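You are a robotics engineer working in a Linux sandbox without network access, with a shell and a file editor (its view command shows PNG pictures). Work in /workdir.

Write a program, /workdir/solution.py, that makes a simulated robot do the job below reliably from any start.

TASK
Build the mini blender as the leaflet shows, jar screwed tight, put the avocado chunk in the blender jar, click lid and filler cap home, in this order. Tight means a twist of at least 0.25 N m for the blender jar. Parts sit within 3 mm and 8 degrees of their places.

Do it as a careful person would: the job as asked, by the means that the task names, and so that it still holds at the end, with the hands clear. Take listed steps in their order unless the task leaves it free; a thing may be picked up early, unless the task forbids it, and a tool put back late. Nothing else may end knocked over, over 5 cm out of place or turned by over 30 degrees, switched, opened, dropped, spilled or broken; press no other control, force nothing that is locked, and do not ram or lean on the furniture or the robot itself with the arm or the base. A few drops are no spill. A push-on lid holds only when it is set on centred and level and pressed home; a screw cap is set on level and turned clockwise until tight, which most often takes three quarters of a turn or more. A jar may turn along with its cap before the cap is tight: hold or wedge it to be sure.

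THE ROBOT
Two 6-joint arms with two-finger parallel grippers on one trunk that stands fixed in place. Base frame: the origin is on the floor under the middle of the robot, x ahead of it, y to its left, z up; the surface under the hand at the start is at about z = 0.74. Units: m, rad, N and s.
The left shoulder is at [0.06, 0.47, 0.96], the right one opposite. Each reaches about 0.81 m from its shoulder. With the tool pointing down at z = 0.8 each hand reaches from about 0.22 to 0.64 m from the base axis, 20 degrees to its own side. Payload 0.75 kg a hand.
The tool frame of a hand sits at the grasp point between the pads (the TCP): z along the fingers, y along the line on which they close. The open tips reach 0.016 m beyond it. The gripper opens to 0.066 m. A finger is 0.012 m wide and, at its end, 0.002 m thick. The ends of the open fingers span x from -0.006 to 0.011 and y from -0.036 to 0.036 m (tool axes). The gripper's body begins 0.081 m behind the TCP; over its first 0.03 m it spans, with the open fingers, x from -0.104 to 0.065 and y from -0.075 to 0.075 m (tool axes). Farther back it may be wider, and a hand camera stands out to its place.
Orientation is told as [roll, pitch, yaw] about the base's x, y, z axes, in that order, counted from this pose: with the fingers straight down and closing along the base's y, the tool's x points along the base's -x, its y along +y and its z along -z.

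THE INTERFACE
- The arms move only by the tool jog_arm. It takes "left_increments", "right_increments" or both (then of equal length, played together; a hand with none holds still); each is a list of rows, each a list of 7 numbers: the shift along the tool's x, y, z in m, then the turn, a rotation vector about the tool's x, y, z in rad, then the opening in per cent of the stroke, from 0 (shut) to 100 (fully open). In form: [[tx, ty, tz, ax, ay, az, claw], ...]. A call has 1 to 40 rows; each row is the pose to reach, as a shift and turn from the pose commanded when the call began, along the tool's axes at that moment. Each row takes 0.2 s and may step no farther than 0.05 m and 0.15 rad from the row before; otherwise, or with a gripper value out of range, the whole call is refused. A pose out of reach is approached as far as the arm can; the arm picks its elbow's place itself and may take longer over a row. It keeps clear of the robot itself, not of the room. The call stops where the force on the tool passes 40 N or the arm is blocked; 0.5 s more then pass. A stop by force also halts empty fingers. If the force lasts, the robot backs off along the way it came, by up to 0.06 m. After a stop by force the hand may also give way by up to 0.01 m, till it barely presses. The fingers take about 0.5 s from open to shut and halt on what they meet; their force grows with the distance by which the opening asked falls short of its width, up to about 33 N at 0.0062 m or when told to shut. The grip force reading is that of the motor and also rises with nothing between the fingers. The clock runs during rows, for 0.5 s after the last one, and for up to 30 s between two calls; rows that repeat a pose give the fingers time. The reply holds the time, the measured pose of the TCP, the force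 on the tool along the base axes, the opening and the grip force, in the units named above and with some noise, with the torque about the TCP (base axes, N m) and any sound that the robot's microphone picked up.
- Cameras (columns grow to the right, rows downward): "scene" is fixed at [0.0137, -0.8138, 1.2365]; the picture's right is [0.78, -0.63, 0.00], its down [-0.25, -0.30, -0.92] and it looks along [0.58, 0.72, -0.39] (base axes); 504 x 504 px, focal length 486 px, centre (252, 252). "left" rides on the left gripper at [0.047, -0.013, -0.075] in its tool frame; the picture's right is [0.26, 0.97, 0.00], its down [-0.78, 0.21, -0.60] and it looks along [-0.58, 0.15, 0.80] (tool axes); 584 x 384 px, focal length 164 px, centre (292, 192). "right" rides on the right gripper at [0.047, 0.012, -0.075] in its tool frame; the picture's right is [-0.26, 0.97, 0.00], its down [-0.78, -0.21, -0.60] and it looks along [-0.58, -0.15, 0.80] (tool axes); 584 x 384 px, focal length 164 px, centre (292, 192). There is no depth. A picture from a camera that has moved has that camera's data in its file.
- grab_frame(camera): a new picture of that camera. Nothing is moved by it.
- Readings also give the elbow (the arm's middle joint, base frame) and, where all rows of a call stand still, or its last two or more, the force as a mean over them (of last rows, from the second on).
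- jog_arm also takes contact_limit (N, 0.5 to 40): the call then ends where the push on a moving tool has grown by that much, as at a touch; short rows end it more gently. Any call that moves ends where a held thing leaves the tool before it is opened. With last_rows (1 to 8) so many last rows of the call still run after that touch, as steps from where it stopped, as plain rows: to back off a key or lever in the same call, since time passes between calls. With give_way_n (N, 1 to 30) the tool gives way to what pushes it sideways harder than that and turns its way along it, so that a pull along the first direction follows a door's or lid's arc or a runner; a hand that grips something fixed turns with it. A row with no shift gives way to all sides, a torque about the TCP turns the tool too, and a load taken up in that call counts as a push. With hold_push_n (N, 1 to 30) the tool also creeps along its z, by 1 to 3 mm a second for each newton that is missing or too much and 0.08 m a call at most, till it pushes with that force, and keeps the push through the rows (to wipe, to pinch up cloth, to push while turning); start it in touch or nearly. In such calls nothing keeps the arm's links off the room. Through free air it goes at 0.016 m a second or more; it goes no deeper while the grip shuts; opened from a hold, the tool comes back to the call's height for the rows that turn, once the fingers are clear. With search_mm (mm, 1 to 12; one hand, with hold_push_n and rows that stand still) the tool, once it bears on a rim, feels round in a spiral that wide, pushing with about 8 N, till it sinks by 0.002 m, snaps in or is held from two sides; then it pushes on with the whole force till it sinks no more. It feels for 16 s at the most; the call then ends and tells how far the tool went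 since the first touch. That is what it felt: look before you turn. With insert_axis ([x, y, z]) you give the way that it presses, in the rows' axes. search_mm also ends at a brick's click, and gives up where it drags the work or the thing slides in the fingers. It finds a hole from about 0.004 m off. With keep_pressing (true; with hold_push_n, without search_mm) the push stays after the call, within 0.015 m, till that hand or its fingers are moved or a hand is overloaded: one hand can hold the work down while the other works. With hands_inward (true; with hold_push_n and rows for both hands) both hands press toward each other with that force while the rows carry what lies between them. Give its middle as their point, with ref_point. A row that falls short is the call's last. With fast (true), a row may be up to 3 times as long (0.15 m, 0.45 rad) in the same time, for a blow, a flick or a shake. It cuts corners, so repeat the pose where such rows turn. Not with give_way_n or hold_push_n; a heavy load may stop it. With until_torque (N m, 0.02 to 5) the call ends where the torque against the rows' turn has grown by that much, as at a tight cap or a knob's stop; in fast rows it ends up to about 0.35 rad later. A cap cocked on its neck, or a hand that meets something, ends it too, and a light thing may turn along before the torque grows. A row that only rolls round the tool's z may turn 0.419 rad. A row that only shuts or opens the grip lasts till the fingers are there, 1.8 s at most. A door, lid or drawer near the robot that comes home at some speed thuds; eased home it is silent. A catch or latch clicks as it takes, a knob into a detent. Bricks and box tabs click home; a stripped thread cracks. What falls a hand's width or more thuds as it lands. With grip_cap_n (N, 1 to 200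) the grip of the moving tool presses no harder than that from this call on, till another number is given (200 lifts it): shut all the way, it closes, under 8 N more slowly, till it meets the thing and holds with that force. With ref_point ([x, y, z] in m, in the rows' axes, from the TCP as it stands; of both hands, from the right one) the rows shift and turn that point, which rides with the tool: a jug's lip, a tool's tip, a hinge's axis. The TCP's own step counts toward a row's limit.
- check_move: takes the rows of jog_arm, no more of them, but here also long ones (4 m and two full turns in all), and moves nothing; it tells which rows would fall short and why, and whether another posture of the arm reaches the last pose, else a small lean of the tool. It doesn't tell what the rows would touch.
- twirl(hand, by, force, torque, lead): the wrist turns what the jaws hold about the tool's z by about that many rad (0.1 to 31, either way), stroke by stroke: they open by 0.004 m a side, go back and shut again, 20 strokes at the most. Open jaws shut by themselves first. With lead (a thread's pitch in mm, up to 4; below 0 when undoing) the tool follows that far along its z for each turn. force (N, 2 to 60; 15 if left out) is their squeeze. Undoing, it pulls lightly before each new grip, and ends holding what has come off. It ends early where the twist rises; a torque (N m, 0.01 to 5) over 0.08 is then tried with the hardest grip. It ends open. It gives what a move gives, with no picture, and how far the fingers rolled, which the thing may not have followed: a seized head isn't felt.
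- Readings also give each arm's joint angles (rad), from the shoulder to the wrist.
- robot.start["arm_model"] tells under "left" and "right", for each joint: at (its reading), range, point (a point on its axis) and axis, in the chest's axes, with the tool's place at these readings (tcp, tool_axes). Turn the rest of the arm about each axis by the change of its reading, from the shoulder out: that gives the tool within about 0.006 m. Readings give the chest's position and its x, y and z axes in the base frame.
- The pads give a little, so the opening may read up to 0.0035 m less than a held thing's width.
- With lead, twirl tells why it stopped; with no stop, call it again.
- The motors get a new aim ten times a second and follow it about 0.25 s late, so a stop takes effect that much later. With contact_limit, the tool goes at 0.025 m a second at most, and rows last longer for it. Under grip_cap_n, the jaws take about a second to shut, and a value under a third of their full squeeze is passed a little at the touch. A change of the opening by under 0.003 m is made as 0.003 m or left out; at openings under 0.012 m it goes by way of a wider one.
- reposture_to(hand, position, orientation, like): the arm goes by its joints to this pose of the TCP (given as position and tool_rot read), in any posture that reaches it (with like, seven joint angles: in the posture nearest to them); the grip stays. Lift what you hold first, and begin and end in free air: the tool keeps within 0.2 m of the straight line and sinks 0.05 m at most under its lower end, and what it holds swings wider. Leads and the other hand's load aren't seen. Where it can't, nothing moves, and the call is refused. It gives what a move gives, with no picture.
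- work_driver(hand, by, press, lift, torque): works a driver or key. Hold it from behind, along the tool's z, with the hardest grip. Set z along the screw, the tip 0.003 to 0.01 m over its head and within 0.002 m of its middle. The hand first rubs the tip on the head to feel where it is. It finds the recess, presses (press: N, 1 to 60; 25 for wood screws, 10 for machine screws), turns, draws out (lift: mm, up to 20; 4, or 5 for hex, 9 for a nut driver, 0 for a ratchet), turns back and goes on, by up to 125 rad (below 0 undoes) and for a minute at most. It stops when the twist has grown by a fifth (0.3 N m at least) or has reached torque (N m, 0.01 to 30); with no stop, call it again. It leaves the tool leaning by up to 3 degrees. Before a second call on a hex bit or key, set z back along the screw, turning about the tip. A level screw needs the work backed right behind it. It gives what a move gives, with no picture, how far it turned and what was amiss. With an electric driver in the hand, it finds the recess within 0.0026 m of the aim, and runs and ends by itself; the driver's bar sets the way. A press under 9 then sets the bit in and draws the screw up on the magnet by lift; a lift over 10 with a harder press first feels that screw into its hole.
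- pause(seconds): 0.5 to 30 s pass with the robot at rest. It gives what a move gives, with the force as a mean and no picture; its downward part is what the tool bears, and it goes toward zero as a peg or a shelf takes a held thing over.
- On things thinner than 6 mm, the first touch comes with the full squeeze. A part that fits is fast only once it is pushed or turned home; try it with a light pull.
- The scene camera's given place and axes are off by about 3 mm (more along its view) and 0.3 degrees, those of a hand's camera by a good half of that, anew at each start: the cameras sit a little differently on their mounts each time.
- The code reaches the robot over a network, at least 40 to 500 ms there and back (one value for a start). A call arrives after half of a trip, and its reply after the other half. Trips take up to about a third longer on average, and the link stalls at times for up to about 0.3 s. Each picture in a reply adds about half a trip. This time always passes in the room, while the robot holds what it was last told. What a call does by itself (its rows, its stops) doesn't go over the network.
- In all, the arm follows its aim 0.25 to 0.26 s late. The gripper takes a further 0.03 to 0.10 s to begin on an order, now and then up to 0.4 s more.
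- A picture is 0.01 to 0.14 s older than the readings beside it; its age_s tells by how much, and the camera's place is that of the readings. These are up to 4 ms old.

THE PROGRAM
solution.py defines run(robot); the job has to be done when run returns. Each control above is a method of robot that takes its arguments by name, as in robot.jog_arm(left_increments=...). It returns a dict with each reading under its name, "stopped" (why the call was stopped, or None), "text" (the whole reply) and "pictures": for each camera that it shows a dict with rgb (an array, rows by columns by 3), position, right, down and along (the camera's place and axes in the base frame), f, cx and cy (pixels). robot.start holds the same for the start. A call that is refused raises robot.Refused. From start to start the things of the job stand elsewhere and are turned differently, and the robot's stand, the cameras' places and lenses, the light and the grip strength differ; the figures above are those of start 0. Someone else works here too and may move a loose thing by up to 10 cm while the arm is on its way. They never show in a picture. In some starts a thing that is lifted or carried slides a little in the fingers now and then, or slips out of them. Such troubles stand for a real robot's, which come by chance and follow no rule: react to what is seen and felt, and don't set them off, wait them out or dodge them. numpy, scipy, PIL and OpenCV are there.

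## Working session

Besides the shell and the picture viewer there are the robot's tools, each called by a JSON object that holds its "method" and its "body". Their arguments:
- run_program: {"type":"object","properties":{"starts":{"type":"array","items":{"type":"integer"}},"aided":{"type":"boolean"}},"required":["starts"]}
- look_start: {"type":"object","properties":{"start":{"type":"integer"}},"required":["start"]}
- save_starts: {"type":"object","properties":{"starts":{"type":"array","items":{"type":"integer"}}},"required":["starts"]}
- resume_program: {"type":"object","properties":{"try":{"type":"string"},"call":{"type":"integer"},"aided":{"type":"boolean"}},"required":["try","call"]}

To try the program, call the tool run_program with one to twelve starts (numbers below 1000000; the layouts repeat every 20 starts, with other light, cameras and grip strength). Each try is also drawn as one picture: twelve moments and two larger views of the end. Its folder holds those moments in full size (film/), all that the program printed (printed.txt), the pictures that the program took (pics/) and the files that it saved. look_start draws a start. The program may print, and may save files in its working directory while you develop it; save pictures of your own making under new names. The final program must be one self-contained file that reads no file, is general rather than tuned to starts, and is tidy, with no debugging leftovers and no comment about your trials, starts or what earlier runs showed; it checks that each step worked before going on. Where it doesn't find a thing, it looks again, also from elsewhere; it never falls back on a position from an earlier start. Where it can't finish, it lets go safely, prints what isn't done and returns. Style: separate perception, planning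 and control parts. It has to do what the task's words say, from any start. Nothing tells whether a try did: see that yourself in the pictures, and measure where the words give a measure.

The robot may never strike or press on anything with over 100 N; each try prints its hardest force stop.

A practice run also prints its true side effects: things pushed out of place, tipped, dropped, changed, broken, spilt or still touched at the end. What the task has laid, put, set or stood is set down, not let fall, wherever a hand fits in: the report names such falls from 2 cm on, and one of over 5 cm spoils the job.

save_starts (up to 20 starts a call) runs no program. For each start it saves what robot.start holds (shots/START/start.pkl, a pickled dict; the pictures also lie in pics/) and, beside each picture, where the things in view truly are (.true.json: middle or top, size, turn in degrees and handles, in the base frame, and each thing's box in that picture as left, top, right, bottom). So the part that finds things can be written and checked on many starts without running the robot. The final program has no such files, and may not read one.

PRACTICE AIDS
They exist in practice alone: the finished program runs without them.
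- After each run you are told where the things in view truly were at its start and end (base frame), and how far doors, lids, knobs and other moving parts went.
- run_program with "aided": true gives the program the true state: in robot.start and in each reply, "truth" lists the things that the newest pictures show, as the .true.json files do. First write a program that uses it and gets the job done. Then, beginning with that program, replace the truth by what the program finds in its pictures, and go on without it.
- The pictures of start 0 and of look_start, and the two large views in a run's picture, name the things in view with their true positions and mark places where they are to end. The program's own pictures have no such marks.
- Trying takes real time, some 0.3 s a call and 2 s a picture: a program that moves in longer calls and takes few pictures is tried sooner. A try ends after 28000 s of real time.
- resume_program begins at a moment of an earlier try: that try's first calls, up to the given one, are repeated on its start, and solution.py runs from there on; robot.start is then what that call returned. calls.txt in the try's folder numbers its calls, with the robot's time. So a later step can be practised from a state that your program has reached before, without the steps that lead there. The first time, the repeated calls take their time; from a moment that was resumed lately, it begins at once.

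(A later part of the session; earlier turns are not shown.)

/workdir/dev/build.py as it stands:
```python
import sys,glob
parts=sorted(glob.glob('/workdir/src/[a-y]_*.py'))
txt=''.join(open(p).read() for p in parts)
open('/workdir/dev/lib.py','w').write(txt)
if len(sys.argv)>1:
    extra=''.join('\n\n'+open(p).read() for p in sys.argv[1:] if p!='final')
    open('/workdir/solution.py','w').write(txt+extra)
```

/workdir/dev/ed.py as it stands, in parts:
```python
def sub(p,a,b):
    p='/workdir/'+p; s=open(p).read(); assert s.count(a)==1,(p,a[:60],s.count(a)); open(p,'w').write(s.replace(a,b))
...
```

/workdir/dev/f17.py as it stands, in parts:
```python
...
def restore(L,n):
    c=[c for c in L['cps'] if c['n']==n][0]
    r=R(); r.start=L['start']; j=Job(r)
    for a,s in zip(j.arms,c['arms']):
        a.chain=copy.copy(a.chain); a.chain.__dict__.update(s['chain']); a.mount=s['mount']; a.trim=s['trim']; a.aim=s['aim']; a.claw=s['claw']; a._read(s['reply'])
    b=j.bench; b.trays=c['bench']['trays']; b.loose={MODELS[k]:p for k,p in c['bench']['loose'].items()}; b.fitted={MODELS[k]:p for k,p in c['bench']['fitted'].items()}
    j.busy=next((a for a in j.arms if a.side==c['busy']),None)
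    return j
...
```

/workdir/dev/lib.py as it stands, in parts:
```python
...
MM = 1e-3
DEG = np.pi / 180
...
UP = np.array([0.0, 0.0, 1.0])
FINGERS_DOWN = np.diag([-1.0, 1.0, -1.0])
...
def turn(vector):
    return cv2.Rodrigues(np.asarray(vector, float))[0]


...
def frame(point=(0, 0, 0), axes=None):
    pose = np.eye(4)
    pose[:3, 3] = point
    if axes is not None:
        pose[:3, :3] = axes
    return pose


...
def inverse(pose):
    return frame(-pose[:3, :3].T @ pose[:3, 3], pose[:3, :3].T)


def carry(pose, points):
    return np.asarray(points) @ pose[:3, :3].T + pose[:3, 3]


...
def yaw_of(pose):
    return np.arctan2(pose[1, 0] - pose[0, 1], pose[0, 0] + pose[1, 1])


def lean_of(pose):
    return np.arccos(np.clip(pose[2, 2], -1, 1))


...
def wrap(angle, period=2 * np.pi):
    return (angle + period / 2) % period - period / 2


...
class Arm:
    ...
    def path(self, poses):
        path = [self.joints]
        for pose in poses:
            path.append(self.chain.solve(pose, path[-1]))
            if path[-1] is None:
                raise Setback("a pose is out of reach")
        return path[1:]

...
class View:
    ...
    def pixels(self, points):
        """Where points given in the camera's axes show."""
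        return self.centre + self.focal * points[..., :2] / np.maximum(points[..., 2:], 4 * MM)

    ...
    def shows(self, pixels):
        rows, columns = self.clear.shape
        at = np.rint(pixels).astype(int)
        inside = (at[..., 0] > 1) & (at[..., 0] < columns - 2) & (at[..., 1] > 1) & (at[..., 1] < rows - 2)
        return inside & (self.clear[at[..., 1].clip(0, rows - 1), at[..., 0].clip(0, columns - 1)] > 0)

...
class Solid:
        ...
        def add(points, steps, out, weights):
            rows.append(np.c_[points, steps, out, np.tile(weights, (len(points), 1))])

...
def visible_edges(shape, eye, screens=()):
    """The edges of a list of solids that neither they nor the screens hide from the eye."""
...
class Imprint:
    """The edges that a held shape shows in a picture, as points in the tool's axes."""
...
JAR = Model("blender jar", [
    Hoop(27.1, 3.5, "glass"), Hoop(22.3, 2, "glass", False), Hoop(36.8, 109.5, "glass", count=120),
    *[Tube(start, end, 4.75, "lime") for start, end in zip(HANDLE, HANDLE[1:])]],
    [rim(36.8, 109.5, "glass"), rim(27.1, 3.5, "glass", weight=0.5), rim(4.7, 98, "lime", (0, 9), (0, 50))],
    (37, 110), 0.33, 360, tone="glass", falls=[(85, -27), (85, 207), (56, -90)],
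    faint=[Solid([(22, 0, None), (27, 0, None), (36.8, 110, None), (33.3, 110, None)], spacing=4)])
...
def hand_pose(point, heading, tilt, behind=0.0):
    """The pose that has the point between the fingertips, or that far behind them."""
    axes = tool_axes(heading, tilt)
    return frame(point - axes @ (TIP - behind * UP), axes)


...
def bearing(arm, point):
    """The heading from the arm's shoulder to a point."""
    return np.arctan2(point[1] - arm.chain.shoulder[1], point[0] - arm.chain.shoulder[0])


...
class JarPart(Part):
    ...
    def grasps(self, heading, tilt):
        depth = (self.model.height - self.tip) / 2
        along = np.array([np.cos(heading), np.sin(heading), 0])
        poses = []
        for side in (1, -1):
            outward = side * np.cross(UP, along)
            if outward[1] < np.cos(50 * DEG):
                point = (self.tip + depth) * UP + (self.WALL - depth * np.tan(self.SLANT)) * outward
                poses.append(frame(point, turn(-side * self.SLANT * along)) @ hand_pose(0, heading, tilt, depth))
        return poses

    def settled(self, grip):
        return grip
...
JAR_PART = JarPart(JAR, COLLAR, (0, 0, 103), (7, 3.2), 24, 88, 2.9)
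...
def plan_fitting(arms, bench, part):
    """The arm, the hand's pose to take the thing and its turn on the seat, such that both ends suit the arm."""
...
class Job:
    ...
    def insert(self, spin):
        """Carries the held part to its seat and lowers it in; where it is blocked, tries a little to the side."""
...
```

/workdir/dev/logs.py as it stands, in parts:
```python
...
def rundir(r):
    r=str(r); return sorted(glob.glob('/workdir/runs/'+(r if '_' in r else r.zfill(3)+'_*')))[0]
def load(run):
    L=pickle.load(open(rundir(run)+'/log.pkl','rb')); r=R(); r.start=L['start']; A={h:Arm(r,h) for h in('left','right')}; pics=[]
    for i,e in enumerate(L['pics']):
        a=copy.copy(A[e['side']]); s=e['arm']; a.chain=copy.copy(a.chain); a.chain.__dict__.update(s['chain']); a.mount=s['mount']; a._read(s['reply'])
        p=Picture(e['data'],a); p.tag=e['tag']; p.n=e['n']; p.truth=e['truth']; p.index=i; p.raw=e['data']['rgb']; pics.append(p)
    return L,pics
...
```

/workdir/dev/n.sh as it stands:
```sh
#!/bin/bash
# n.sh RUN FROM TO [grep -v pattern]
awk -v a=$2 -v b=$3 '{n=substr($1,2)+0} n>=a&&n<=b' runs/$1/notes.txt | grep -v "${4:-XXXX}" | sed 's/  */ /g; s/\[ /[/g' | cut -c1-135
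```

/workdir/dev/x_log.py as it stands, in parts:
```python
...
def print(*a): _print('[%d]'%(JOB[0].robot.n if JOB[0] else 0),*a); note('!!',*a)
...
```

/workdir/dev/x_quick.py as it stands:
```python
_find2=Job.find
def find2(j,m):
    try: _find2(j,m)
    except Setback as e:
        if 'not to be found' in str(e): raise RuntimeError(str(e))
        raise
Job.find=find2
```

{"method": "run_program", "body": {"starts": [80,81,83,85,87], "aided": true}}

```text
start 80: the program ran to its end; ended at 1248 s after 629 calls; force stops 0; side effects: none; picture: runs/056_start80/film.png
truly, at the start (base frame, m): jar collar middle [0.45, 0.147, 0.762], turned -30.0 degrees; spindle plate middle [0.545, 0.252, 0.758], turned -70.0 degrees; sealing ring middle [0.537, 0.145, 0.748], turned -90.0 degrees; drive coupling middle [0.37, 0.137, 0.751], turned -90.0 degrees; speed knob middle [0.456, 0.352, 0.748], turned -93.0 degrees; blunt beater middle [0.516, 0.349, 0.748], turned -112.0 degrees; blender jar middle [0.491, -0.254, 0.799], turned -91.0 degrees; avocado chunk middle [0.357, -0.167, 0.757], turned 114.0 degrees; blender jar top [0.491, -0.269, 0.759], turned 89.0 degrees; jar lid middle [0.396, -0.273, 0.755], turned -91.0 degrees; filler cap middle [0.316, -0.282, 0.754], turned -91.0 degrees; blue drying tray middle [0.455, 0.197, 0.747], turned -90.0 degrees; mini blender base middle [0.495, -0.028, 0.782], turned -90.0 degrees; pink drying tray middle [0.416, -0.224, 0.746], turned -91.0 degrees; yellow t-shirt middle [0.671, 0.233, 0.772], its own corners (two of the hem, then the upper outer ends) [[0.751, 0.237, 0.741], [0.679, 0.229, 0.741], [0.623, 0.331, 0.741], [0.727, 0.156, 0.741]], the middle of its top edge [0.588, 0.256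, 0.746], 21% lying open
truly, at the end (base frame, m): jar collar middle [0.363, -0.011, 0.829], turned -90.0 degrees; spindle plate middle [0.363, -0.01, 0.84], turned -99.0 degrees; sealing ring middle [0.363, -0.011, 0.835], turned -113.0 degrees; speed knob middle [0.284, -0.011, 0.774], turned -92.0 degrees; blunt beater middle [0.363, -0.01, 0.853], turned -153.0 degrees; blender jar middle [0.489, -0.251, 0.799], turned -94.0 degrees; avocado chunk middle [0.358, -0.167, 0.757], turned 114.0 degrees; blender jar top [0.488, -0.265, 0.759], turned 86.0 degrees; jar lid middle [0.397, -0.273, 0.755], turned -91.0 degrees; filler cap middle [0.317, -0.282, 0.754], turned -91.0 degrees; pink drying tray middle [0.417, -0.223, 0.746], turned -91.0 degrees
[238] DROP spindle plate row 42 z 137 from base 3
[266] DROP sealing ring row 34 z 133 from base 2
[358] Fit the blender jar: it slid in the fingers.
[421] Fit the blender jar: OpenCV(4.12.0) /io/opencv/modules/imgproc/src/imgwarp.cpp:1703: error: (-215:Assertion failed) !_map1.empty() in function 'remap'
.
[485] Fit the blender jar: OpenCV(4.12.0) /io/opencv/modules/imgproc/src/imgwarp.cpp:1703: error: (-215:Assertion failed) !_map1.empty() in function 'remap'
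.
[549] Fit the blender jar: OpenCV(4.12.0) /io/opencv/modules/imgproc/src/imgwarp.cpp:1703: error: (-215:Assertion failed) !_map1.empty() in function 'remap'
.
[612] Fit the blender jar: OpenCV(4.12.0) /io/opencv/modules/imgproc/src/imgwarp.cpp:1703: error: (-215:Assertion failed) !_map1.empty() in function 'remap'
.
[629] Not done: Fit the blender jar; Screw the jar tight; Put the avocado chunk in; Fit the jar lid; Fit the filler cap.

start 81: the program ran to its end; ended at 1380 s after 811 calls; force stops 0; side effects: none; picture: runs/056_start81/film.png
truly, at the start (base frame, m): jar collar middle [0.4, 0.197, 0.762], turned -30.0 degrees; spindle plate middle [0.495, 0.302, 0.758], turned -70.0 degrees; sealing ring middle [0.487, 0.195, 0.748], turned -90.0 degrees; drive coupling middle [0.32, 0.187, 0.751], turned -90.0 degrees; speed knob middle [0.459, 0.397, 0.748], turned -89.0 degrees; blunt beater middle [0.305, 0.282, 0.752], turned 125.0 degrees; blender jar middle [0.471, -0.231, 0.799], turned -92.0 degrees; avocado chunk middle [0.34, -0.139, 0.757], turned 113.0 degrees; blender jar top [0.47, -0.246, 0.759], turned 88.0 degrees; jar lid middle [0.375, -0.247, 0.755], turned -92.0 degrees; filler cap middle [0.295, -0.254, 0.754], turned -92.0 degrees; pink drying tray middle [0.397, -0.198, 0.746], turned -92.0 degrees; mini blender base middle [0.445, 0.022, 0.782], turned -90.0 degrees; blue drying tray middle [0.405, 0.247, 0.747], turned -90.0 degrees
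truly, at the end (base frame, m): jar collar middle [0.368, -0.006, 0.829], turned -86.0 degrees; spindle plate middle [0.369, -0.006, 0.84], turned -114.0 degrees; sealing ring middle [0.368, -0.007, 0.835], turned -120.0 degrees; speed knob middle [0.29, -0.011, 0.774], turned -91.0 degrees; blunt beater middle [0.369, -0.006, 0.853], turned 112.0 degrees; blender jar middle [0.382, 0.001, 0.893], turned -151.0 degrees; avocado chunk middle [0.378, -0.004, 0.874], turned -106.0 degrees; blender jar top [0.368, -0.006, 0.853], turned 29.0 degrees; jar lid middle [0.368, -0.006, 0.953], turned -74.0 degrees; filler cap middle [0.368, -0.006, 0.968], turned -43.0 degrees; blue drying tray middle [0.405, 0.249, 0.747], turned -90.0 degrees; hair towel middle [0.602, -0.461, 0.761], its own corners [[0.678, -0.385, 0.743], [0.61, -0.442, 0.743], [0.464, -0.407, 0.778], [0.566, -0.584, 0.746]], 28% lying open; brush cushion middle [0.484, -0.697, 0.746], turned -5.0 degrees; pink drying tray middle [0.397, -0.197, 0.746], turned -92.0 degrees
[83] DROP drive coupling row 15 z 73 from base 113
[84] Fit the drive coupling: it slipped out of the fingers.
[175] DROP speed knob row 44 z 72 from base 75
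[222] DROP jar collar row 44 z 107 from base 6
[245] Fit the spindle plate: it slipped out of the fingers.
[357] DROP beater row 29 z 154 from base 38
[358] Fit the beater: it slipped out of the fingers.
[454] DROP blender jar row 6 z 158 from base 223
[455] Fit the blender jar: it slipped out of the fingers.
[625] Put the avocado chunk in: it slipped out of the fingers.
[811] The job is done.

start 83: the program ran to its end; ended at 1116 s after 509 calls; force stops 0; side effects: none; picture: runs/056_start83/film.png
truly, at the start (base frame, m): jar collar middle [0.45, 0.297, 0.762], turned -30.0 degrees; spindle plate middle [0.545, 0.402, 0.758], turned -70.0 degrees; sealing ring middle [0.537, 0.295, 0.748], turned -90.0 degrees; drive coupling middle [0.37, 0.287, 0.751], turned -90.0 degrees; speed knob middle [0.466, 0.494, 0.748], turned -156.0 degrees; blunt beater middle [0.406, 0.424, 0.753], turned 103.0 degrees; blender jar middle [0.5, -0.137, 0.799], turned -90.0 degrees; avocado chunk middle [0.365, -0.051, 0.757], turned 115.0 degrees; blender jar top [0.5, -0.152, 0.759], turned 90.0 degrees; jar lid middle [0.405, -0.157, 0.755], turned -90.0 degrees; filler cap middle [0.324, -0.167, 0.754], turned -90.0 degrees; pink drying tray middle [0.425, -0.107, 0.746], turned -90.0 degrees; blue drying tray middle [0.455, 0.347, 0.747], turned -90.0 degrees; mini blender base middle [0.495, 0.122, 0.782], turned -90.0 degrees; yellow t-shirt middle [0.671, 0.383, 0.771], its own corners (two of the hem, then the upper outer ends) [[0.751, 0.387, 0.741], [0.679, 0.379, 0.741], [0.623, 0.481, 0.741], [0.727, 0.306, 0.741]], the middle of its top edge [0.588, 0.406, 0.746], 21% lying open
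truly, at the end (base frame, m): jar collar middle [0.368, 0.087, 0.829], turned -89.0 degrees; spindle plate middle [0.368, 0.087, 0.84], turned -113.0 degrees; sealing ring middle [0.369, 0.087, 0.835], turned -119.0 degrees; speed knob middle [0.29, 0.085, 0.774], turned -90.0 degrees; blunt beater middle [0.368, 0.087, 0.853], turned 61.0 degrees; blender jar middle [0.513, 0.11, 0.765], turned -3.0 degrees; avocado chunk middle [0.365, -0.051, 0.757], turned 115.0 degrees; blender jar top [0.526, 0.07, 0.769], turned 177.0 degrees; jar lid middle [0.405, -0.157, 0.755], turned -90.0 degrees; filler cap middle [0.325, -0.167, 0.754], turned -90.0 degrees; blue drying tray middle [0.455, 0.347, 0.747], turned -90.0 degrees; brush cushion middle [0.533, -0.597, 0.746], turned -5.0 degrees
[280] DROP sealing ring row 10 z 79 from base 228
[281] Fit the sealing ring: it slipped out of the fingers.
[414] DROP blender jar row 19 z 197 from base 155
[415] Fit the blender jar: it slipped out of the fingers.
[439] Fit the blender jar: no arm can take it.
[462] Fit the blender jar: no arm can take it.
[484] Fit the blender jar: no arm can take it.
[505] Fit the blender jar: no arm can take it.
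[509] Not done: Fit the blender jar; Screw the jar tight; Put the avocado chunk in; Fit the jar lid; Fit the filler cap.

start 85: the program ran to its end; ended at 1337 s after 713 calls; force stops 0; side effects: none; picture: runs/056_start85/film.png
truly, at the start (base frame, m): jar collar middle [0.4, 0.247, 0.762], turned -30.0 degrees; spindle plate middle [0.495, 0.352, 0.758], turned -70.0 degrees; sealing ring middle [0.487, 0.245, 0.748], turned -90.0 degrees; drive coupling middle [0.32, 0.237, 0.751], turned -90.0 degrees; speed knob middle [0.342, 0.376, 0.752], turned 171.0 degrees; blunt beater middle [0.471, 0.443, 0.748], turned 91.0 degrees; blender jar middle [0.475, -0.165, 0.799], turned -92.0 degrees; avocado chunk middle [0.344, -0.074, 0.757], turned 113.0 degrees; blender jar top [0.474, -0.18, 0.759], turned 88.0 degrees; jar lid middle [0.379, -0.181, 0.755], turned -92.0 degrees; filler cap middle [0.299, -0.188, 0.754], turned -92.0 degrees; pink drying tray middle [0.401, -0.132, 0.746], turned -92.0 degrees; mini blender base middle [0.445, 0.072, 0.782], turned -90.0 degrees; blue drying tray middle [0.405, 0.297, 0.747], turned -90.0 degrees; yellow t-shirt middle [0.621, 0.333, 0.771], its own corners (two of the hem, then the upper outer ends) [[0.701, 0.337, 0.741], [0.629, 0.329, 0.741], [0.573, 0.431, 0.741], [0.677, 0.256, 0.741]], the middle of its top edge [0.538, 0.356, 0.746], 21% lying open
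truly, at the end (base frame, m): jar collar middle [0.364, 0.06, 0.829], turned -90.0 degrees; spindle plate middle [0.364, 0.06, 0.84], turned -110.0 degrees; speed knob middle [0.285, 0.057, 0.774], turned -89.0 degrees; blunt beater middle [0.364, 0.06, 0.853], turned 50.0 degrees; blender jar middle [0.378, 0.054, 0.893], turned 158.0 degrees; avocado chunk middle [0.366, 0.07, 0.874], turned -116.0 degrees; blender jar top [0.364, 0.06, 0.853], turned -22.0 degrees; jar lid middle [0.591, 0.008, 0.751], turned -73.0 degrees; filler cap middle [0.299, -0.188, 0.754], turned -92.0 degrees; blue drying tray middle [0.405, 0.297, 0.747], turned -90.0 degrees; brush cushion middle [0.483, -0.647, 0.746], turned -5.0 degrees; hair towel middle [0.602, -0.411, 0.761], its own corners [[0.678, -0.335, 0.743], [0.61, -0.392, 0.743], [0.463, -0.357, 0.778], [0.566, -0.534, 0.746]], 28% lying open; yellow t-shirt middle [0.621, 0.333, 0.771], its own corners (two of the hem, then the upper outer ends) [[0.701, 0.337, 0.741], [0.629, 0.329, 0.741], [0.573, 0.431, 0.741], [0.677, 0.256, 0.741]], the middle of its top edge [0.538, 0.356, 0.746], 21% lying open
[302] DROP beater row 8 z 82 from base 400
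[303] Fit the beater: it slipped out of the fingers.
[517] DROP avocado chunk row 14 z 247 from base 133
[518] Put the avocado chunk in: it slipped out of the fingers.
[603] DROP jar lid row 35 z 257 from base 68
[604] Fit the jar lid: it slipped out of the fingers.
[632] Fit the jar lid: no arm can take it.
[658] Fit the jar lid: no arm can take it.
[684] Fit the jar lid: no arm can take it.
[710] Fit the jar lid: no arm can take it.
[713] Not done: Fit the jar lid; Fit the filler cap.

start 87: the program ran to its end; ended at 1259 s after 810 calls; force stops 0; side effects: none; picture: runs/056_start87/film.png
truly, at the start (base frame, m): jar collar middle [0.4, 0.097, 0.762], turned -30.0 degrees; spindle plate middle [0.495, 0.202, 0.758], turned -70.0 degrees; sealing ring middle [0.487, 0.095, 0.748], turned -90.0 degrees; drive coupling middle [0.32, 0.087, 0.751], turned -90.0 degrees; speed knob middle [0.334, 0.243, 0.752], turned -11.0 degrees; blunt beater middle [0.27, 0.292, 0.748], turned 162.0 degrees; blender jar middle [0.482, -0.32, 0.799], turned -82.0 degrees; avocado chunk middle [0.336, -0.254, 0.757], turned 123.0 degrees; blender jar top [0.484, -0.335, 0.759], turned 98.0 degrees; jar lid middle [0.391, -0.354, 0.755], turned -82.0 degrees; filler cap middle [0.313, -0.375, 0.754], turned -82.0 degrees; mini blender base middle [0.445, -0.078, 0.782], turned -90.0 degrees; blue drying tray middle [0.405, 0.147, 0.747], turned -90.0 degrees; pink drying tray middle [0.403, -0.301, 0.746], turned -82.0 degrees; yellow t-shirt middle [0.621, 0.183, 0.771], its own corners (two of the hem, then the upper outer ends) [[0.701, 0.187, 0.741], [0.629, 0.179, 0.741], [0.573, 0.281, 0.741], [0.677, 0.106, 0.741]], the middle of its top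 edge [0.538, 0.206, 0.746], 21% lying open
truly, at the end (base frame, m): jar collar middle [0.364, -0.039, 0.829], turned -93.0 degrees; spindle plate middle [0.364, -0.038, 0.84], turned -108.0 degrees; sealing ring middle [0.364, -0.038, 0.835], turned -21.0 degrees; speed knob middle [0.285, -0.034, 0.774], turned -93.0 degrees; blunt beater middle [0.364, -0.038, 0.853], turned 85.0 degrees; blender jar middle [0.378, -0.034, 0.893], turned -161.0 degrees; avocado chunk middle [0.362, -0.048, 0.874], turned 77.0 degrees; blender jar top [0.364, -0.039, 0.853], turned 19.0 degrees; jar lid middle [0.364, -0.039, 0.953], turned -41.0 degrees; filler cap middle [0.364, -0.039, 0.968], turned -54.0 degrees; pink drying tray middle [0.403, -0.301, 0.746], turned -82.0 degrees; hair towel middle [0.602, -0.561, 0.761], its own corners [[0.678, -0.485, 0.743], [0.61, -0.542, 0.743], [0.463, -0.507, 0.778], [0.566, -0.684, 0.746]], 28% lying open
[93] DROP drive coupling row 42 z 93 from base 3
[262] DROP sealing ring row 32 z 139 from base 2
[273] Fit the sealing ring: it is not seen on its seat.
[585] DROP avocado chunk row 13 z 113 from base 182
[586] Put the avocado chunk in: it slipped out of the fingers.
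[674] DROP jar lid row 16 z 81 from base 147
[675] Fit the jar lid: it slipped out of the fingers.
[810] The job is done.
```

```bash
cd /workdir; dev/n.sh 056_start80 318 425 "cand" | cut -c1-125 | head -44; sed -n 45,50p src/c_vision.py; sed -n 409,436p src/c_vision.py
```

```text
[321] glide [0. -0.3 2.2] F6 w5.6
[323] press 20 z 122.7 F22
[329] stack #45 beater 0.67 0.56 [-0.1 0.2 -0.4] on [-0.5 0.3 105.1] err [-0.8 -0.6 1.2] -1 tilt 2/0
[329] ===== Fit the blender jar t=598
[329] plan right tilt 5 roll -6 room 12 [15.]
[333] stack #46 jar collar 0.68 0.47 [-0.6 -1.5 0.2] on [0.2 -0.7 72. ] err [-1. -2.7 1.8] 1 tilt 0/0
[333] plan right tilt 5 roll 4 room 12 [15.]
[336] see #47 blender jar 0.86 [0.1 0.9 -0.3] err [-1.9 -0.8 -0.4] 0 tilt 1/0
[348] glide [-1.1 -0.6 -0.9] F2 w24.1
[352] pinched #49 0.73 [1.1 -2.3 0.8 1.6 -0.1 -3.5] err [-1. -1.6 0.4] 0 tilt 1/2
[358] slide #50 [-1. 6.] w2.4 err [-1.3 -0.1 2.3] -4 tilt 0/2
[358] stack #50 jar collar 0.65 0.50 [0.3 -0.2 -0.1] on [0.6 -0.9 72. ] err [-0.3 -3.1 1.7] 0 tilt 0/0
[358] !! Fit the blender jar: it slid in the fingers.
[367] glide [2.1 0.2 2.8] F6 w2.4
[373] FIND blender jar
[384] sift #53 blender jar L0/0.74 L0/0.73 L87/0.22 err [-1.8 -0.3 -0.3] 0 tilt 0/0
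[393] sift #56 blender jar L0/0.74 L0/0.74 L0/0.74 err [-2. -0.5 -0.3] 0 tilt 0/0
[393] plan right tilt 4 roll 26 room 12 [30.]
[396] stack #57 jar collar 0.76 0.71 [-0.1 0.1 -0.9] on [-0.2 0.4 71.8] err [-1.5 -1.5 0.7] 2 tilt 0/0
[396] plan right tilt 4 roll 26 room 12 [30.]
[399] see #58 blender jar 0.80 [-0. 0.2 -0.1] err [-2. -0.3 -0.4] 0 tilt 1/0
[411] glide [-0.8 -0.5 -1. ] F2 w24.1
[415] pinched #60 0.68 [0.8 1.4 0.6 -0.8 -0.5 2. ] err [-2.5 -0.2 -0.2] 2 tilt 1/1
[421] !! Fit the blender jar: OpenCV(4.12.0) /io/opencv/modules/imgproc/src/imgwarp.cpp:1703: error: (-215:Assertion failed) 
    def sample(self, pixels, image=None):
        image = self.rgb if image is None else image
        grid = np.asarray(pixels, np.float32).reshape(len(pixels), -1, 2)
        values = cv2.remap(image, grid[..., 0], grid[..., 1], cv2.INTER_LINEAR, borderMode=cv2.BORDER_REPLICATE)
        return values.reshape(np.shape(pixels)[:-1] + image.shape[2:])

class Imprint:
    """The edges that a held shape shows in a picture, as points in the tool's axes."""

    def __init__(self, picture, shape, grip):
        pose = inverse(picture.arm.mount) @ grip
        mask = np.zeros_like(picture.clear)
        for solid in shape:
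            cv2.fillConvexPoly(mask, picture.hull(carry(pose, solid.corners())), 1)
        field = self._field(picture) * cv2.dilate(mask, np.ones((5, 5), np.uint8))[..., None]
        at = np.argwhere(np.linalg.norm(field, axis=2) > 0.3)
        at = at[::len(at) // 1500 + 1]
        outline = carry(pose, visible_edges(shape, inverse(pose)[:3, 3])[:, :3])
        depths = outline[cKDTree(picture.pixels(outline)).query(at[:, ::-1])[1], 2:]
        self.points = carry(picture.arm.mount, picture.rays(at[:, ::-1]) * depths)
        self.field = field[at[:, 0], at[:, 1]]

    @staticmethod
    def _field(picture):
        colours = cv2.GaussianBlur(picture.rgb, (0, 0), 0.6)
        return line_field(*gradients(colours, cv2.GaussianBlur(colours.mean(2), (0, 0), 2))) * picture.clear[..., None]

    def likeness(self, picture, motions):
        """How well a later picture agrees with each of the motions in the tool's axes."""
        view = inverse(picture.arm.mount)
        pixels = np.array([picture.pixels(carry(view @ motion, self.points)) for motion in motions])
        fields = picture.sample(pixels, self._field(picture))
        return np.einsum("ijk,jk->i", fields, self.field) / np.sum(self.field ** 2)
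```

```bash
cd /workdir && python3 dev/logs.py 056_start80 49,50,60,61 "(130,0,470,330)"; cd dev; cat > f28.py <<'E'
from f19 import *
def count(run,show=False):
    L,pics=load(run); out=[]
    for k,e in enumerate(L['pics']):
        if e['hold'] and e['hold'][0]=='blender jar' and k+1<len(pics) and not L['pics'][k-1]['hold']:
            g=e['hold'][1]; out.append('#%d n%d'%(k,len(Imprint(pics[k],JAR.opaque,g).points)))
    return out
if __name__=='__main__':
    for r in sys.argv[1:]: print(r[-7:],count(r),end='; ')
E
timeout 300 python3 f28.py 056_start8{0,1,3,5,7} 053_start9{0..9}; grep -c OpenCV ../runs/0[45]*/printed.txt | grep -v ":0"
```

```text
start80 ['#49 n1042', '#60 n0', '#71 n0', '#82 n0', '#93 n0']; start81 ['#72 n64', '#82 n54']; start83 ['#61 n1431']; start85 ['#59 n864']; start87 ['#62 n763']; start90 ['#51 n864']; start91 ['#51 n992']; start92 ['#51 n953', '#62 n944']; start93 ['#51 n980']; start94 ['#51 n1038']; start95 ['#51 n954']; start96 ['#51 n1186']; start97 ['#51 n962']; start98 ['#58 n1475']; start99 ['#59 n874', '#69 n1086']; ../runs/056_start80/printed.txt:4
```

View /tmp/a.png

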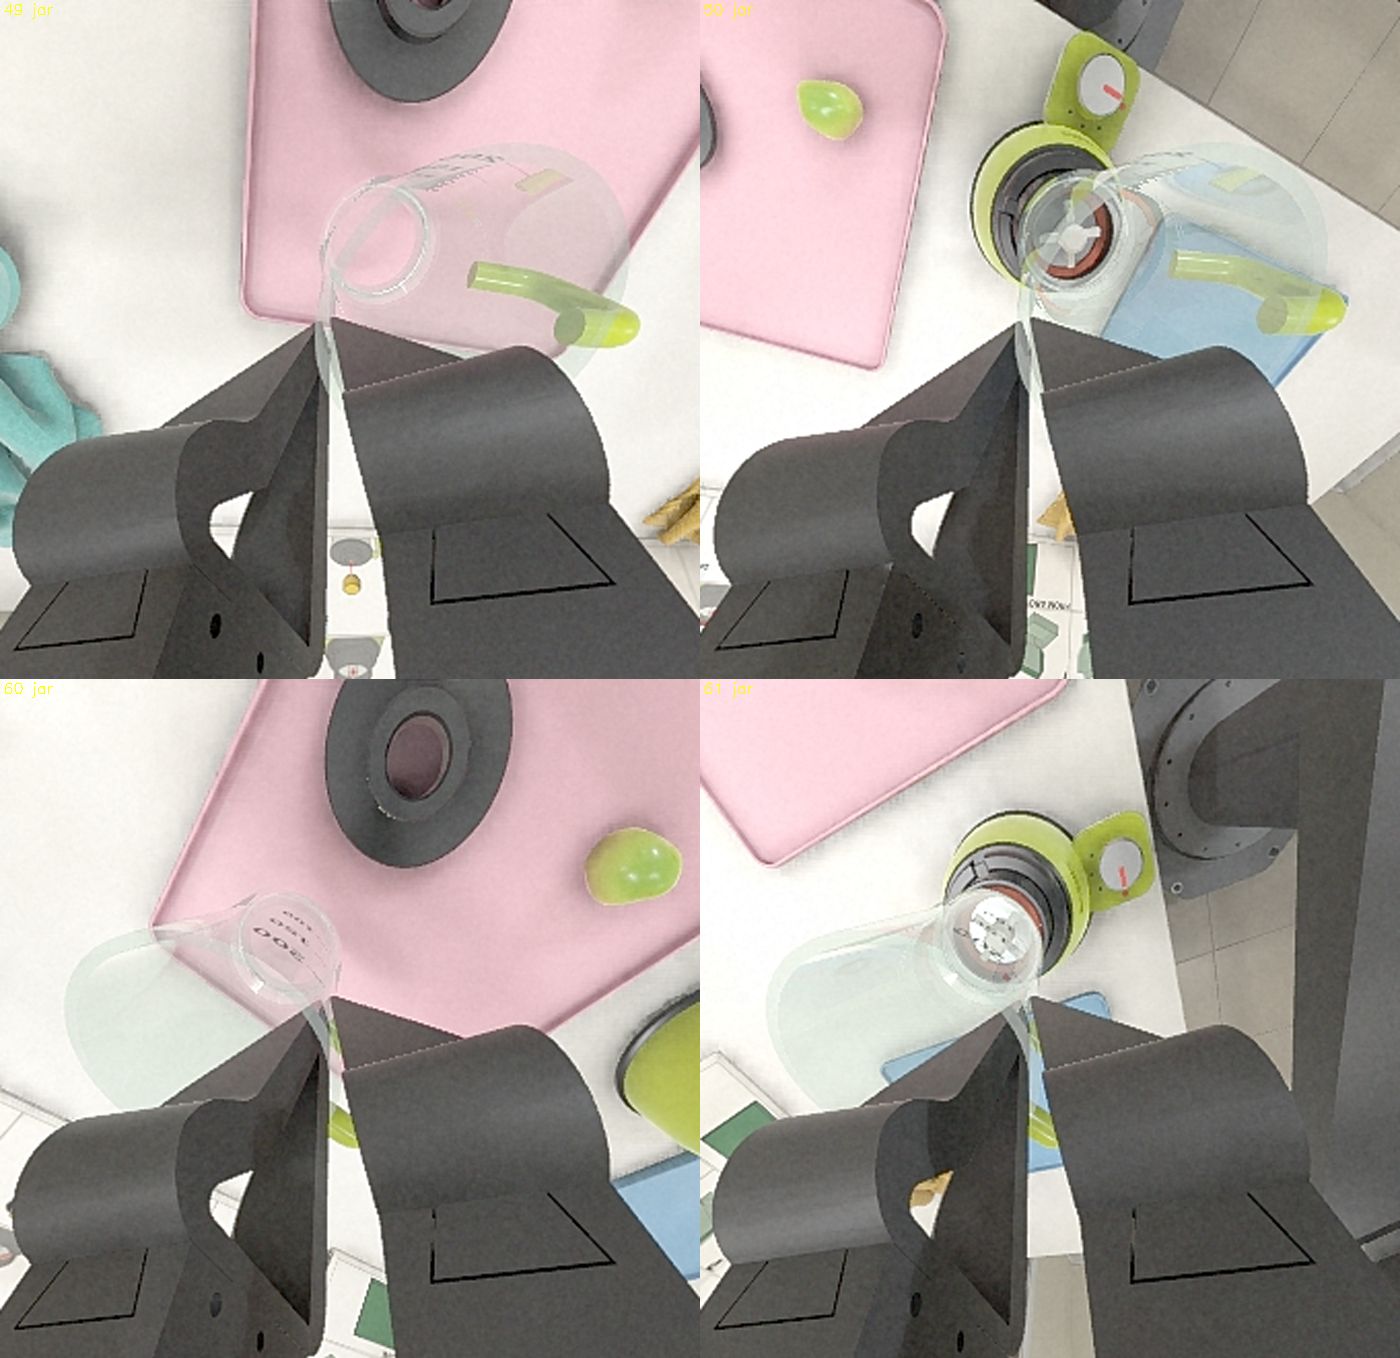

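```bash
cd /workdir/dev; cat > f29.py <<'E'
from f19 import *
L,pics=load('056_start80'); p=pics[49]; view=inverse(p.arm.mount)
pts=visible_edges(JAR.opaque,np.array([0,0,0.3]))[:,:3]
print('share of handle in view by heading (deg), side; tilt 0 / 15 / 30')
for side in (1,-1):
  for h in range(0,360,15):
    s=[]
    for tilt in (0,15,30):
        heading=h*DEG; along=np.array([np.cos(heading),np.sin(heading),0]); outward=side*np.cross(UP,along); depth=11*MM
        point=(JAR_PART.tip+depth)*UP+(JAR_PART.WALL-depth*np.tan(JAR_PART.SLANT))*outward
        hand=frame(point,turn(-side*JAR_PART.SLANT*along))@hand_pose(0,heading,tilt*DEG,depth)
        s.append(p.shows(p.pixels(carry(view@inverse(hand),pts))).mean())
    if outward[1]<np.cos(50*DEG): print('%d:%d a%.2f o%.2f'%(side,h,along[1],outward[1]),(100*np.array(s)).astype(int),end=' | ')
  print()
for r in ['056_start8%d'%k for k in (0,1,3,5,7)]+['053_start9%d'%k for k in range(10)]:
    L=pickle.load(open(rundir(r)+'/log.pkl','rb')); o=[]
    for k,e in enumerate(L['pics']):
        if e['hold'] and e['hold'][0]=='blender jar' and not L['pics'][k-1]['hold']: o.append('%.2f'%e['hold'][1][0,1])
    print(r[-2:],o[:2],end=' ')
E
timeout 300 python3 f29.py
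```

```text
share of handle in view by heading (deg), side; tilt 0 / 15 / 30
1:60 a0.87 o0.50 [ 0  2 19] | 1:75 a0.97 o0.26 [ 0  0 19] | 1:90 a1.00 o0.00 [ 0  3 19] | 1:105 a0.97 o-0.26 [ 0 12 20] | 1:120 a0.87 o-0.50 [ 0 19 31] | 1:135 a0.71 o-0.71 [ 9 28 56] | 1:150 a0.50 o-0.87 [34 70 96] | 1:165 a0.26 o-0.97 [ 81 100 100] | 1:180 a0.00 o-1.00 [100 100 100] | 1:195 a-0.26 o-0.97 [100 100 100] | 1:210 a-0.50 o-0.87 [100 100 100] | 1:225 a-0.71 o-0.71 [100 100 100] | 1:240 a-0.87 o-0.50 [100 100 100] | 1:255 a-0.97 o-0.26 [100 100 100] | 1:270 a-1.00 o-0.00 [100 100 100] | 1:285 a-0.97 o0.26 [100 100 100] | 1:300 a-0.87 o0.50 [100 100 100] | 
-1:0 a0.00 o-1.00 [100 100 100] | -1:15 a0.26 o-0.97 [ 87 100 100] | -1:30 a0.50 o-0.87 [ 39  74 100] | -1:45 a0.71 o-0.71 [20 43 79] | -1:60 a0.87 o-0.50 [19 28 58] | -1:75 a0.97 o-0.26 [ 9 20 47] | -1:90 a1.00 o-0.00 [ 1 19 26] | -1:105 a0.97 o0.26 [ 0 15 19] | -1:120 a0.87 o0.50 [ 0 10 19] | -1:240 a-0.87 o0.50 [100 100 100] | -1:255 a-0.97 o0.26 [100  89  73] | -1:270 a-1.00 o0.00 [93 46 43] | -1:285 a-0.97 o-0.26 [84 43 36] | -1:300 a-0.87 o-0.50 [96 46 42] | -1:315 a-0.71 o-0.71 [100  97  62] | -1:330 a-0.50 o-0.87 [100 100  98] | -1:345 a-0.26 o-0.97 [100 100 100] | 
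80 ['-0.43', '-0.78'] 81 ['-0.78', '-0.77'] 83 ['-0.51'] 85 ['-0.66'] 87 ['-0.37'] 90 ['-0.38'] 91 ['-0.21'] 92 ['-0.22', '-0.20'] 93 ['-0.46'] 94 ['-0.50'] 95 ['-0.23'] 96 ['-0.41'] 97 ['-0.20'] 98 ['-0.48'] 99 ['-0.33', '-0.31'] 
```

```bash
cd /workdir && cp dev/lib.py /tmp/lib_before.py && python3 - <<'E'
import sys; sys.path.insert(0,'dev')
from ed import *
sub('src/f_plan.py','''            if outward[1] < np.cos(50 * DEG):
                point = (self.tip + depth) * UP + (self.WALL - depth * np.tan(self.SLANT)) * outward
                poses.append(frame(point, turn(-side * self.SLANT * along)) @ hand_pose(0, heading, tilt, depth))
''','''            point = (self.tip + depth) * UP + (self.WALL - depth * np.tan(self.SLANT)) * outward
            hand = frame(point, turn(-side * self.SLANT * along)) @ hand_pose(0, heading, tilt, depth)
            if outward[1] < np.cos(50 * DEG) and hand[1, 0] > -0.58:  # the fingers neither meet nor hide the handle
                poses.append(hand)
''')
sub('src/c_vision.py','''        view = inverse(picture.arm.mount)
        pixels = np.array(''','''        if not len(self.points):
            return np.zeros(len(motions))
        view = inverse(picture.arm.mount)
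        pixels = np.array(''')
E
python3 dev/build.py dev/x_log.py dev/x_quick.py; awk 'length>120' src/*.py; cd dev; cat > f30.py <<'E'
from f17 import *
seen=set()
for d in sorted(glob.glob('/workdir/runs/0[45]*_start*'),reverse=True):
    s=int(d.split('start')[-1])%20
    if s in seen: continue
    try: L=pickle.load(open(d+'/log.pkl','rb'))
    except Exception: continue
    c=[c for c in L['cps'] if c['name']=='Fit the blender jar']
    if not c: continue
    seen.add(s); j=restore(L,c[0]['n']); old=[l for l in open(d+'/notes.txt') if l.startswith('[%d] plan'%c[0]['n'])]
    arm,hand,spin=plan_fitting(j.arms,j.bench,JAR_PART); g=inverse(hand)@j.bench.loose[JAR]
    print(s,arm.side,'tilt %.0f roll %.0f h%.2f side %.1f'%(180-lean_of(hand)/DEG,wrap(yaw_of(hand@frame(axes=FINGERS_DOWN))-bearing(arm,hand[:3,3]))/DEG,g[0,1],np.sign(g[1,3])),'| was',' '.join(old[0].split()[2:7]) if old else '',flush=True)
E
timeout 500 python3 f30.py
```

```text
7 right tilt 5 roll 4 h-0.37 side 1.0 | was right tilt 5 roll 4
5 right tilt 16 roll -7 h-0.53 side 1.0 | was right tilt 16 roll 3
3 right tilt 24 roll 3 h-0.51 side 1.0 | was right tilt 24 roll 3
1 right tilt 5 roll -6 h-0.36 side 1.0 | was right tilt 5 roll 16
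0 right tilt 5 roll -6 h-0.27 side 1.0 | was right tilt 5 roll -6
6 right tilt 30 roll 2 h-0.57 side 1.0 | was right tilt 30 roll -8
4 right tilt 5 roll -6 h-0.52 side 1.0 | was right tilt 5 roll 6
2 right tilt 5 roll 5 h-0.41 side 1.0 | was right tilt 5 roll 5
19 right tilt 4 roll -6 h-0.33 side 1.0 | was right tilt 4 roll -6
18 right tilt 24 roll 2 h-0.48 side 1.0 | was right tilt 24 roll 2
17 right tilt 5 roll 4 h-0.21 side 1.0 | was right tilt 5 roll 4
16 right tilt 5 roll 4 h-0.58 side 1.0 | was right tilt 5 roll 4
15 right tilt 5 roll -6 h-0.24 side 1.0 | was right tilt 5 roll -6
14 right tilt 13 roll 3 h-0.50 side 1.0 | was right tilt 13 roll -7
13 right tilt 5 roll 4 h-0.46 side 1.0 | was right tilt 5 roll 4
12 right tilt 5 roll 4 h-0.22 side 1.0 | was right tilt 5 roll 4
11 right tilt 5 roll -6 h-0.21 side 1.0 | was right tilt 5 roll -6
10 right tilt 22 roll 3 h-0.39 side 1.0 | was right tilt 22 roll 3
9 right tilt 5 roll -6 h-0.27 side 1.0 | was right tilt 5 roll -6
8 right tilt 5 roll -6 h-0.10 side 1.0 | was right tilt 5 roll -6
```

```bash
cd /workdir && python3 dev/build.py final && awk 'length>120' solution.py; python3 dev/unused.py | head -2; grep -n "truth\|open(\|pickle\|DROP" solution.py; cp solution.py backup/final_c.py; cp -r src backup/src_final_c; diff backup/final_b.py solution.py | grep -c '^[<>]'
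```

```text
never loaded ['_', 'run', 'score']
attrs set()
32
```

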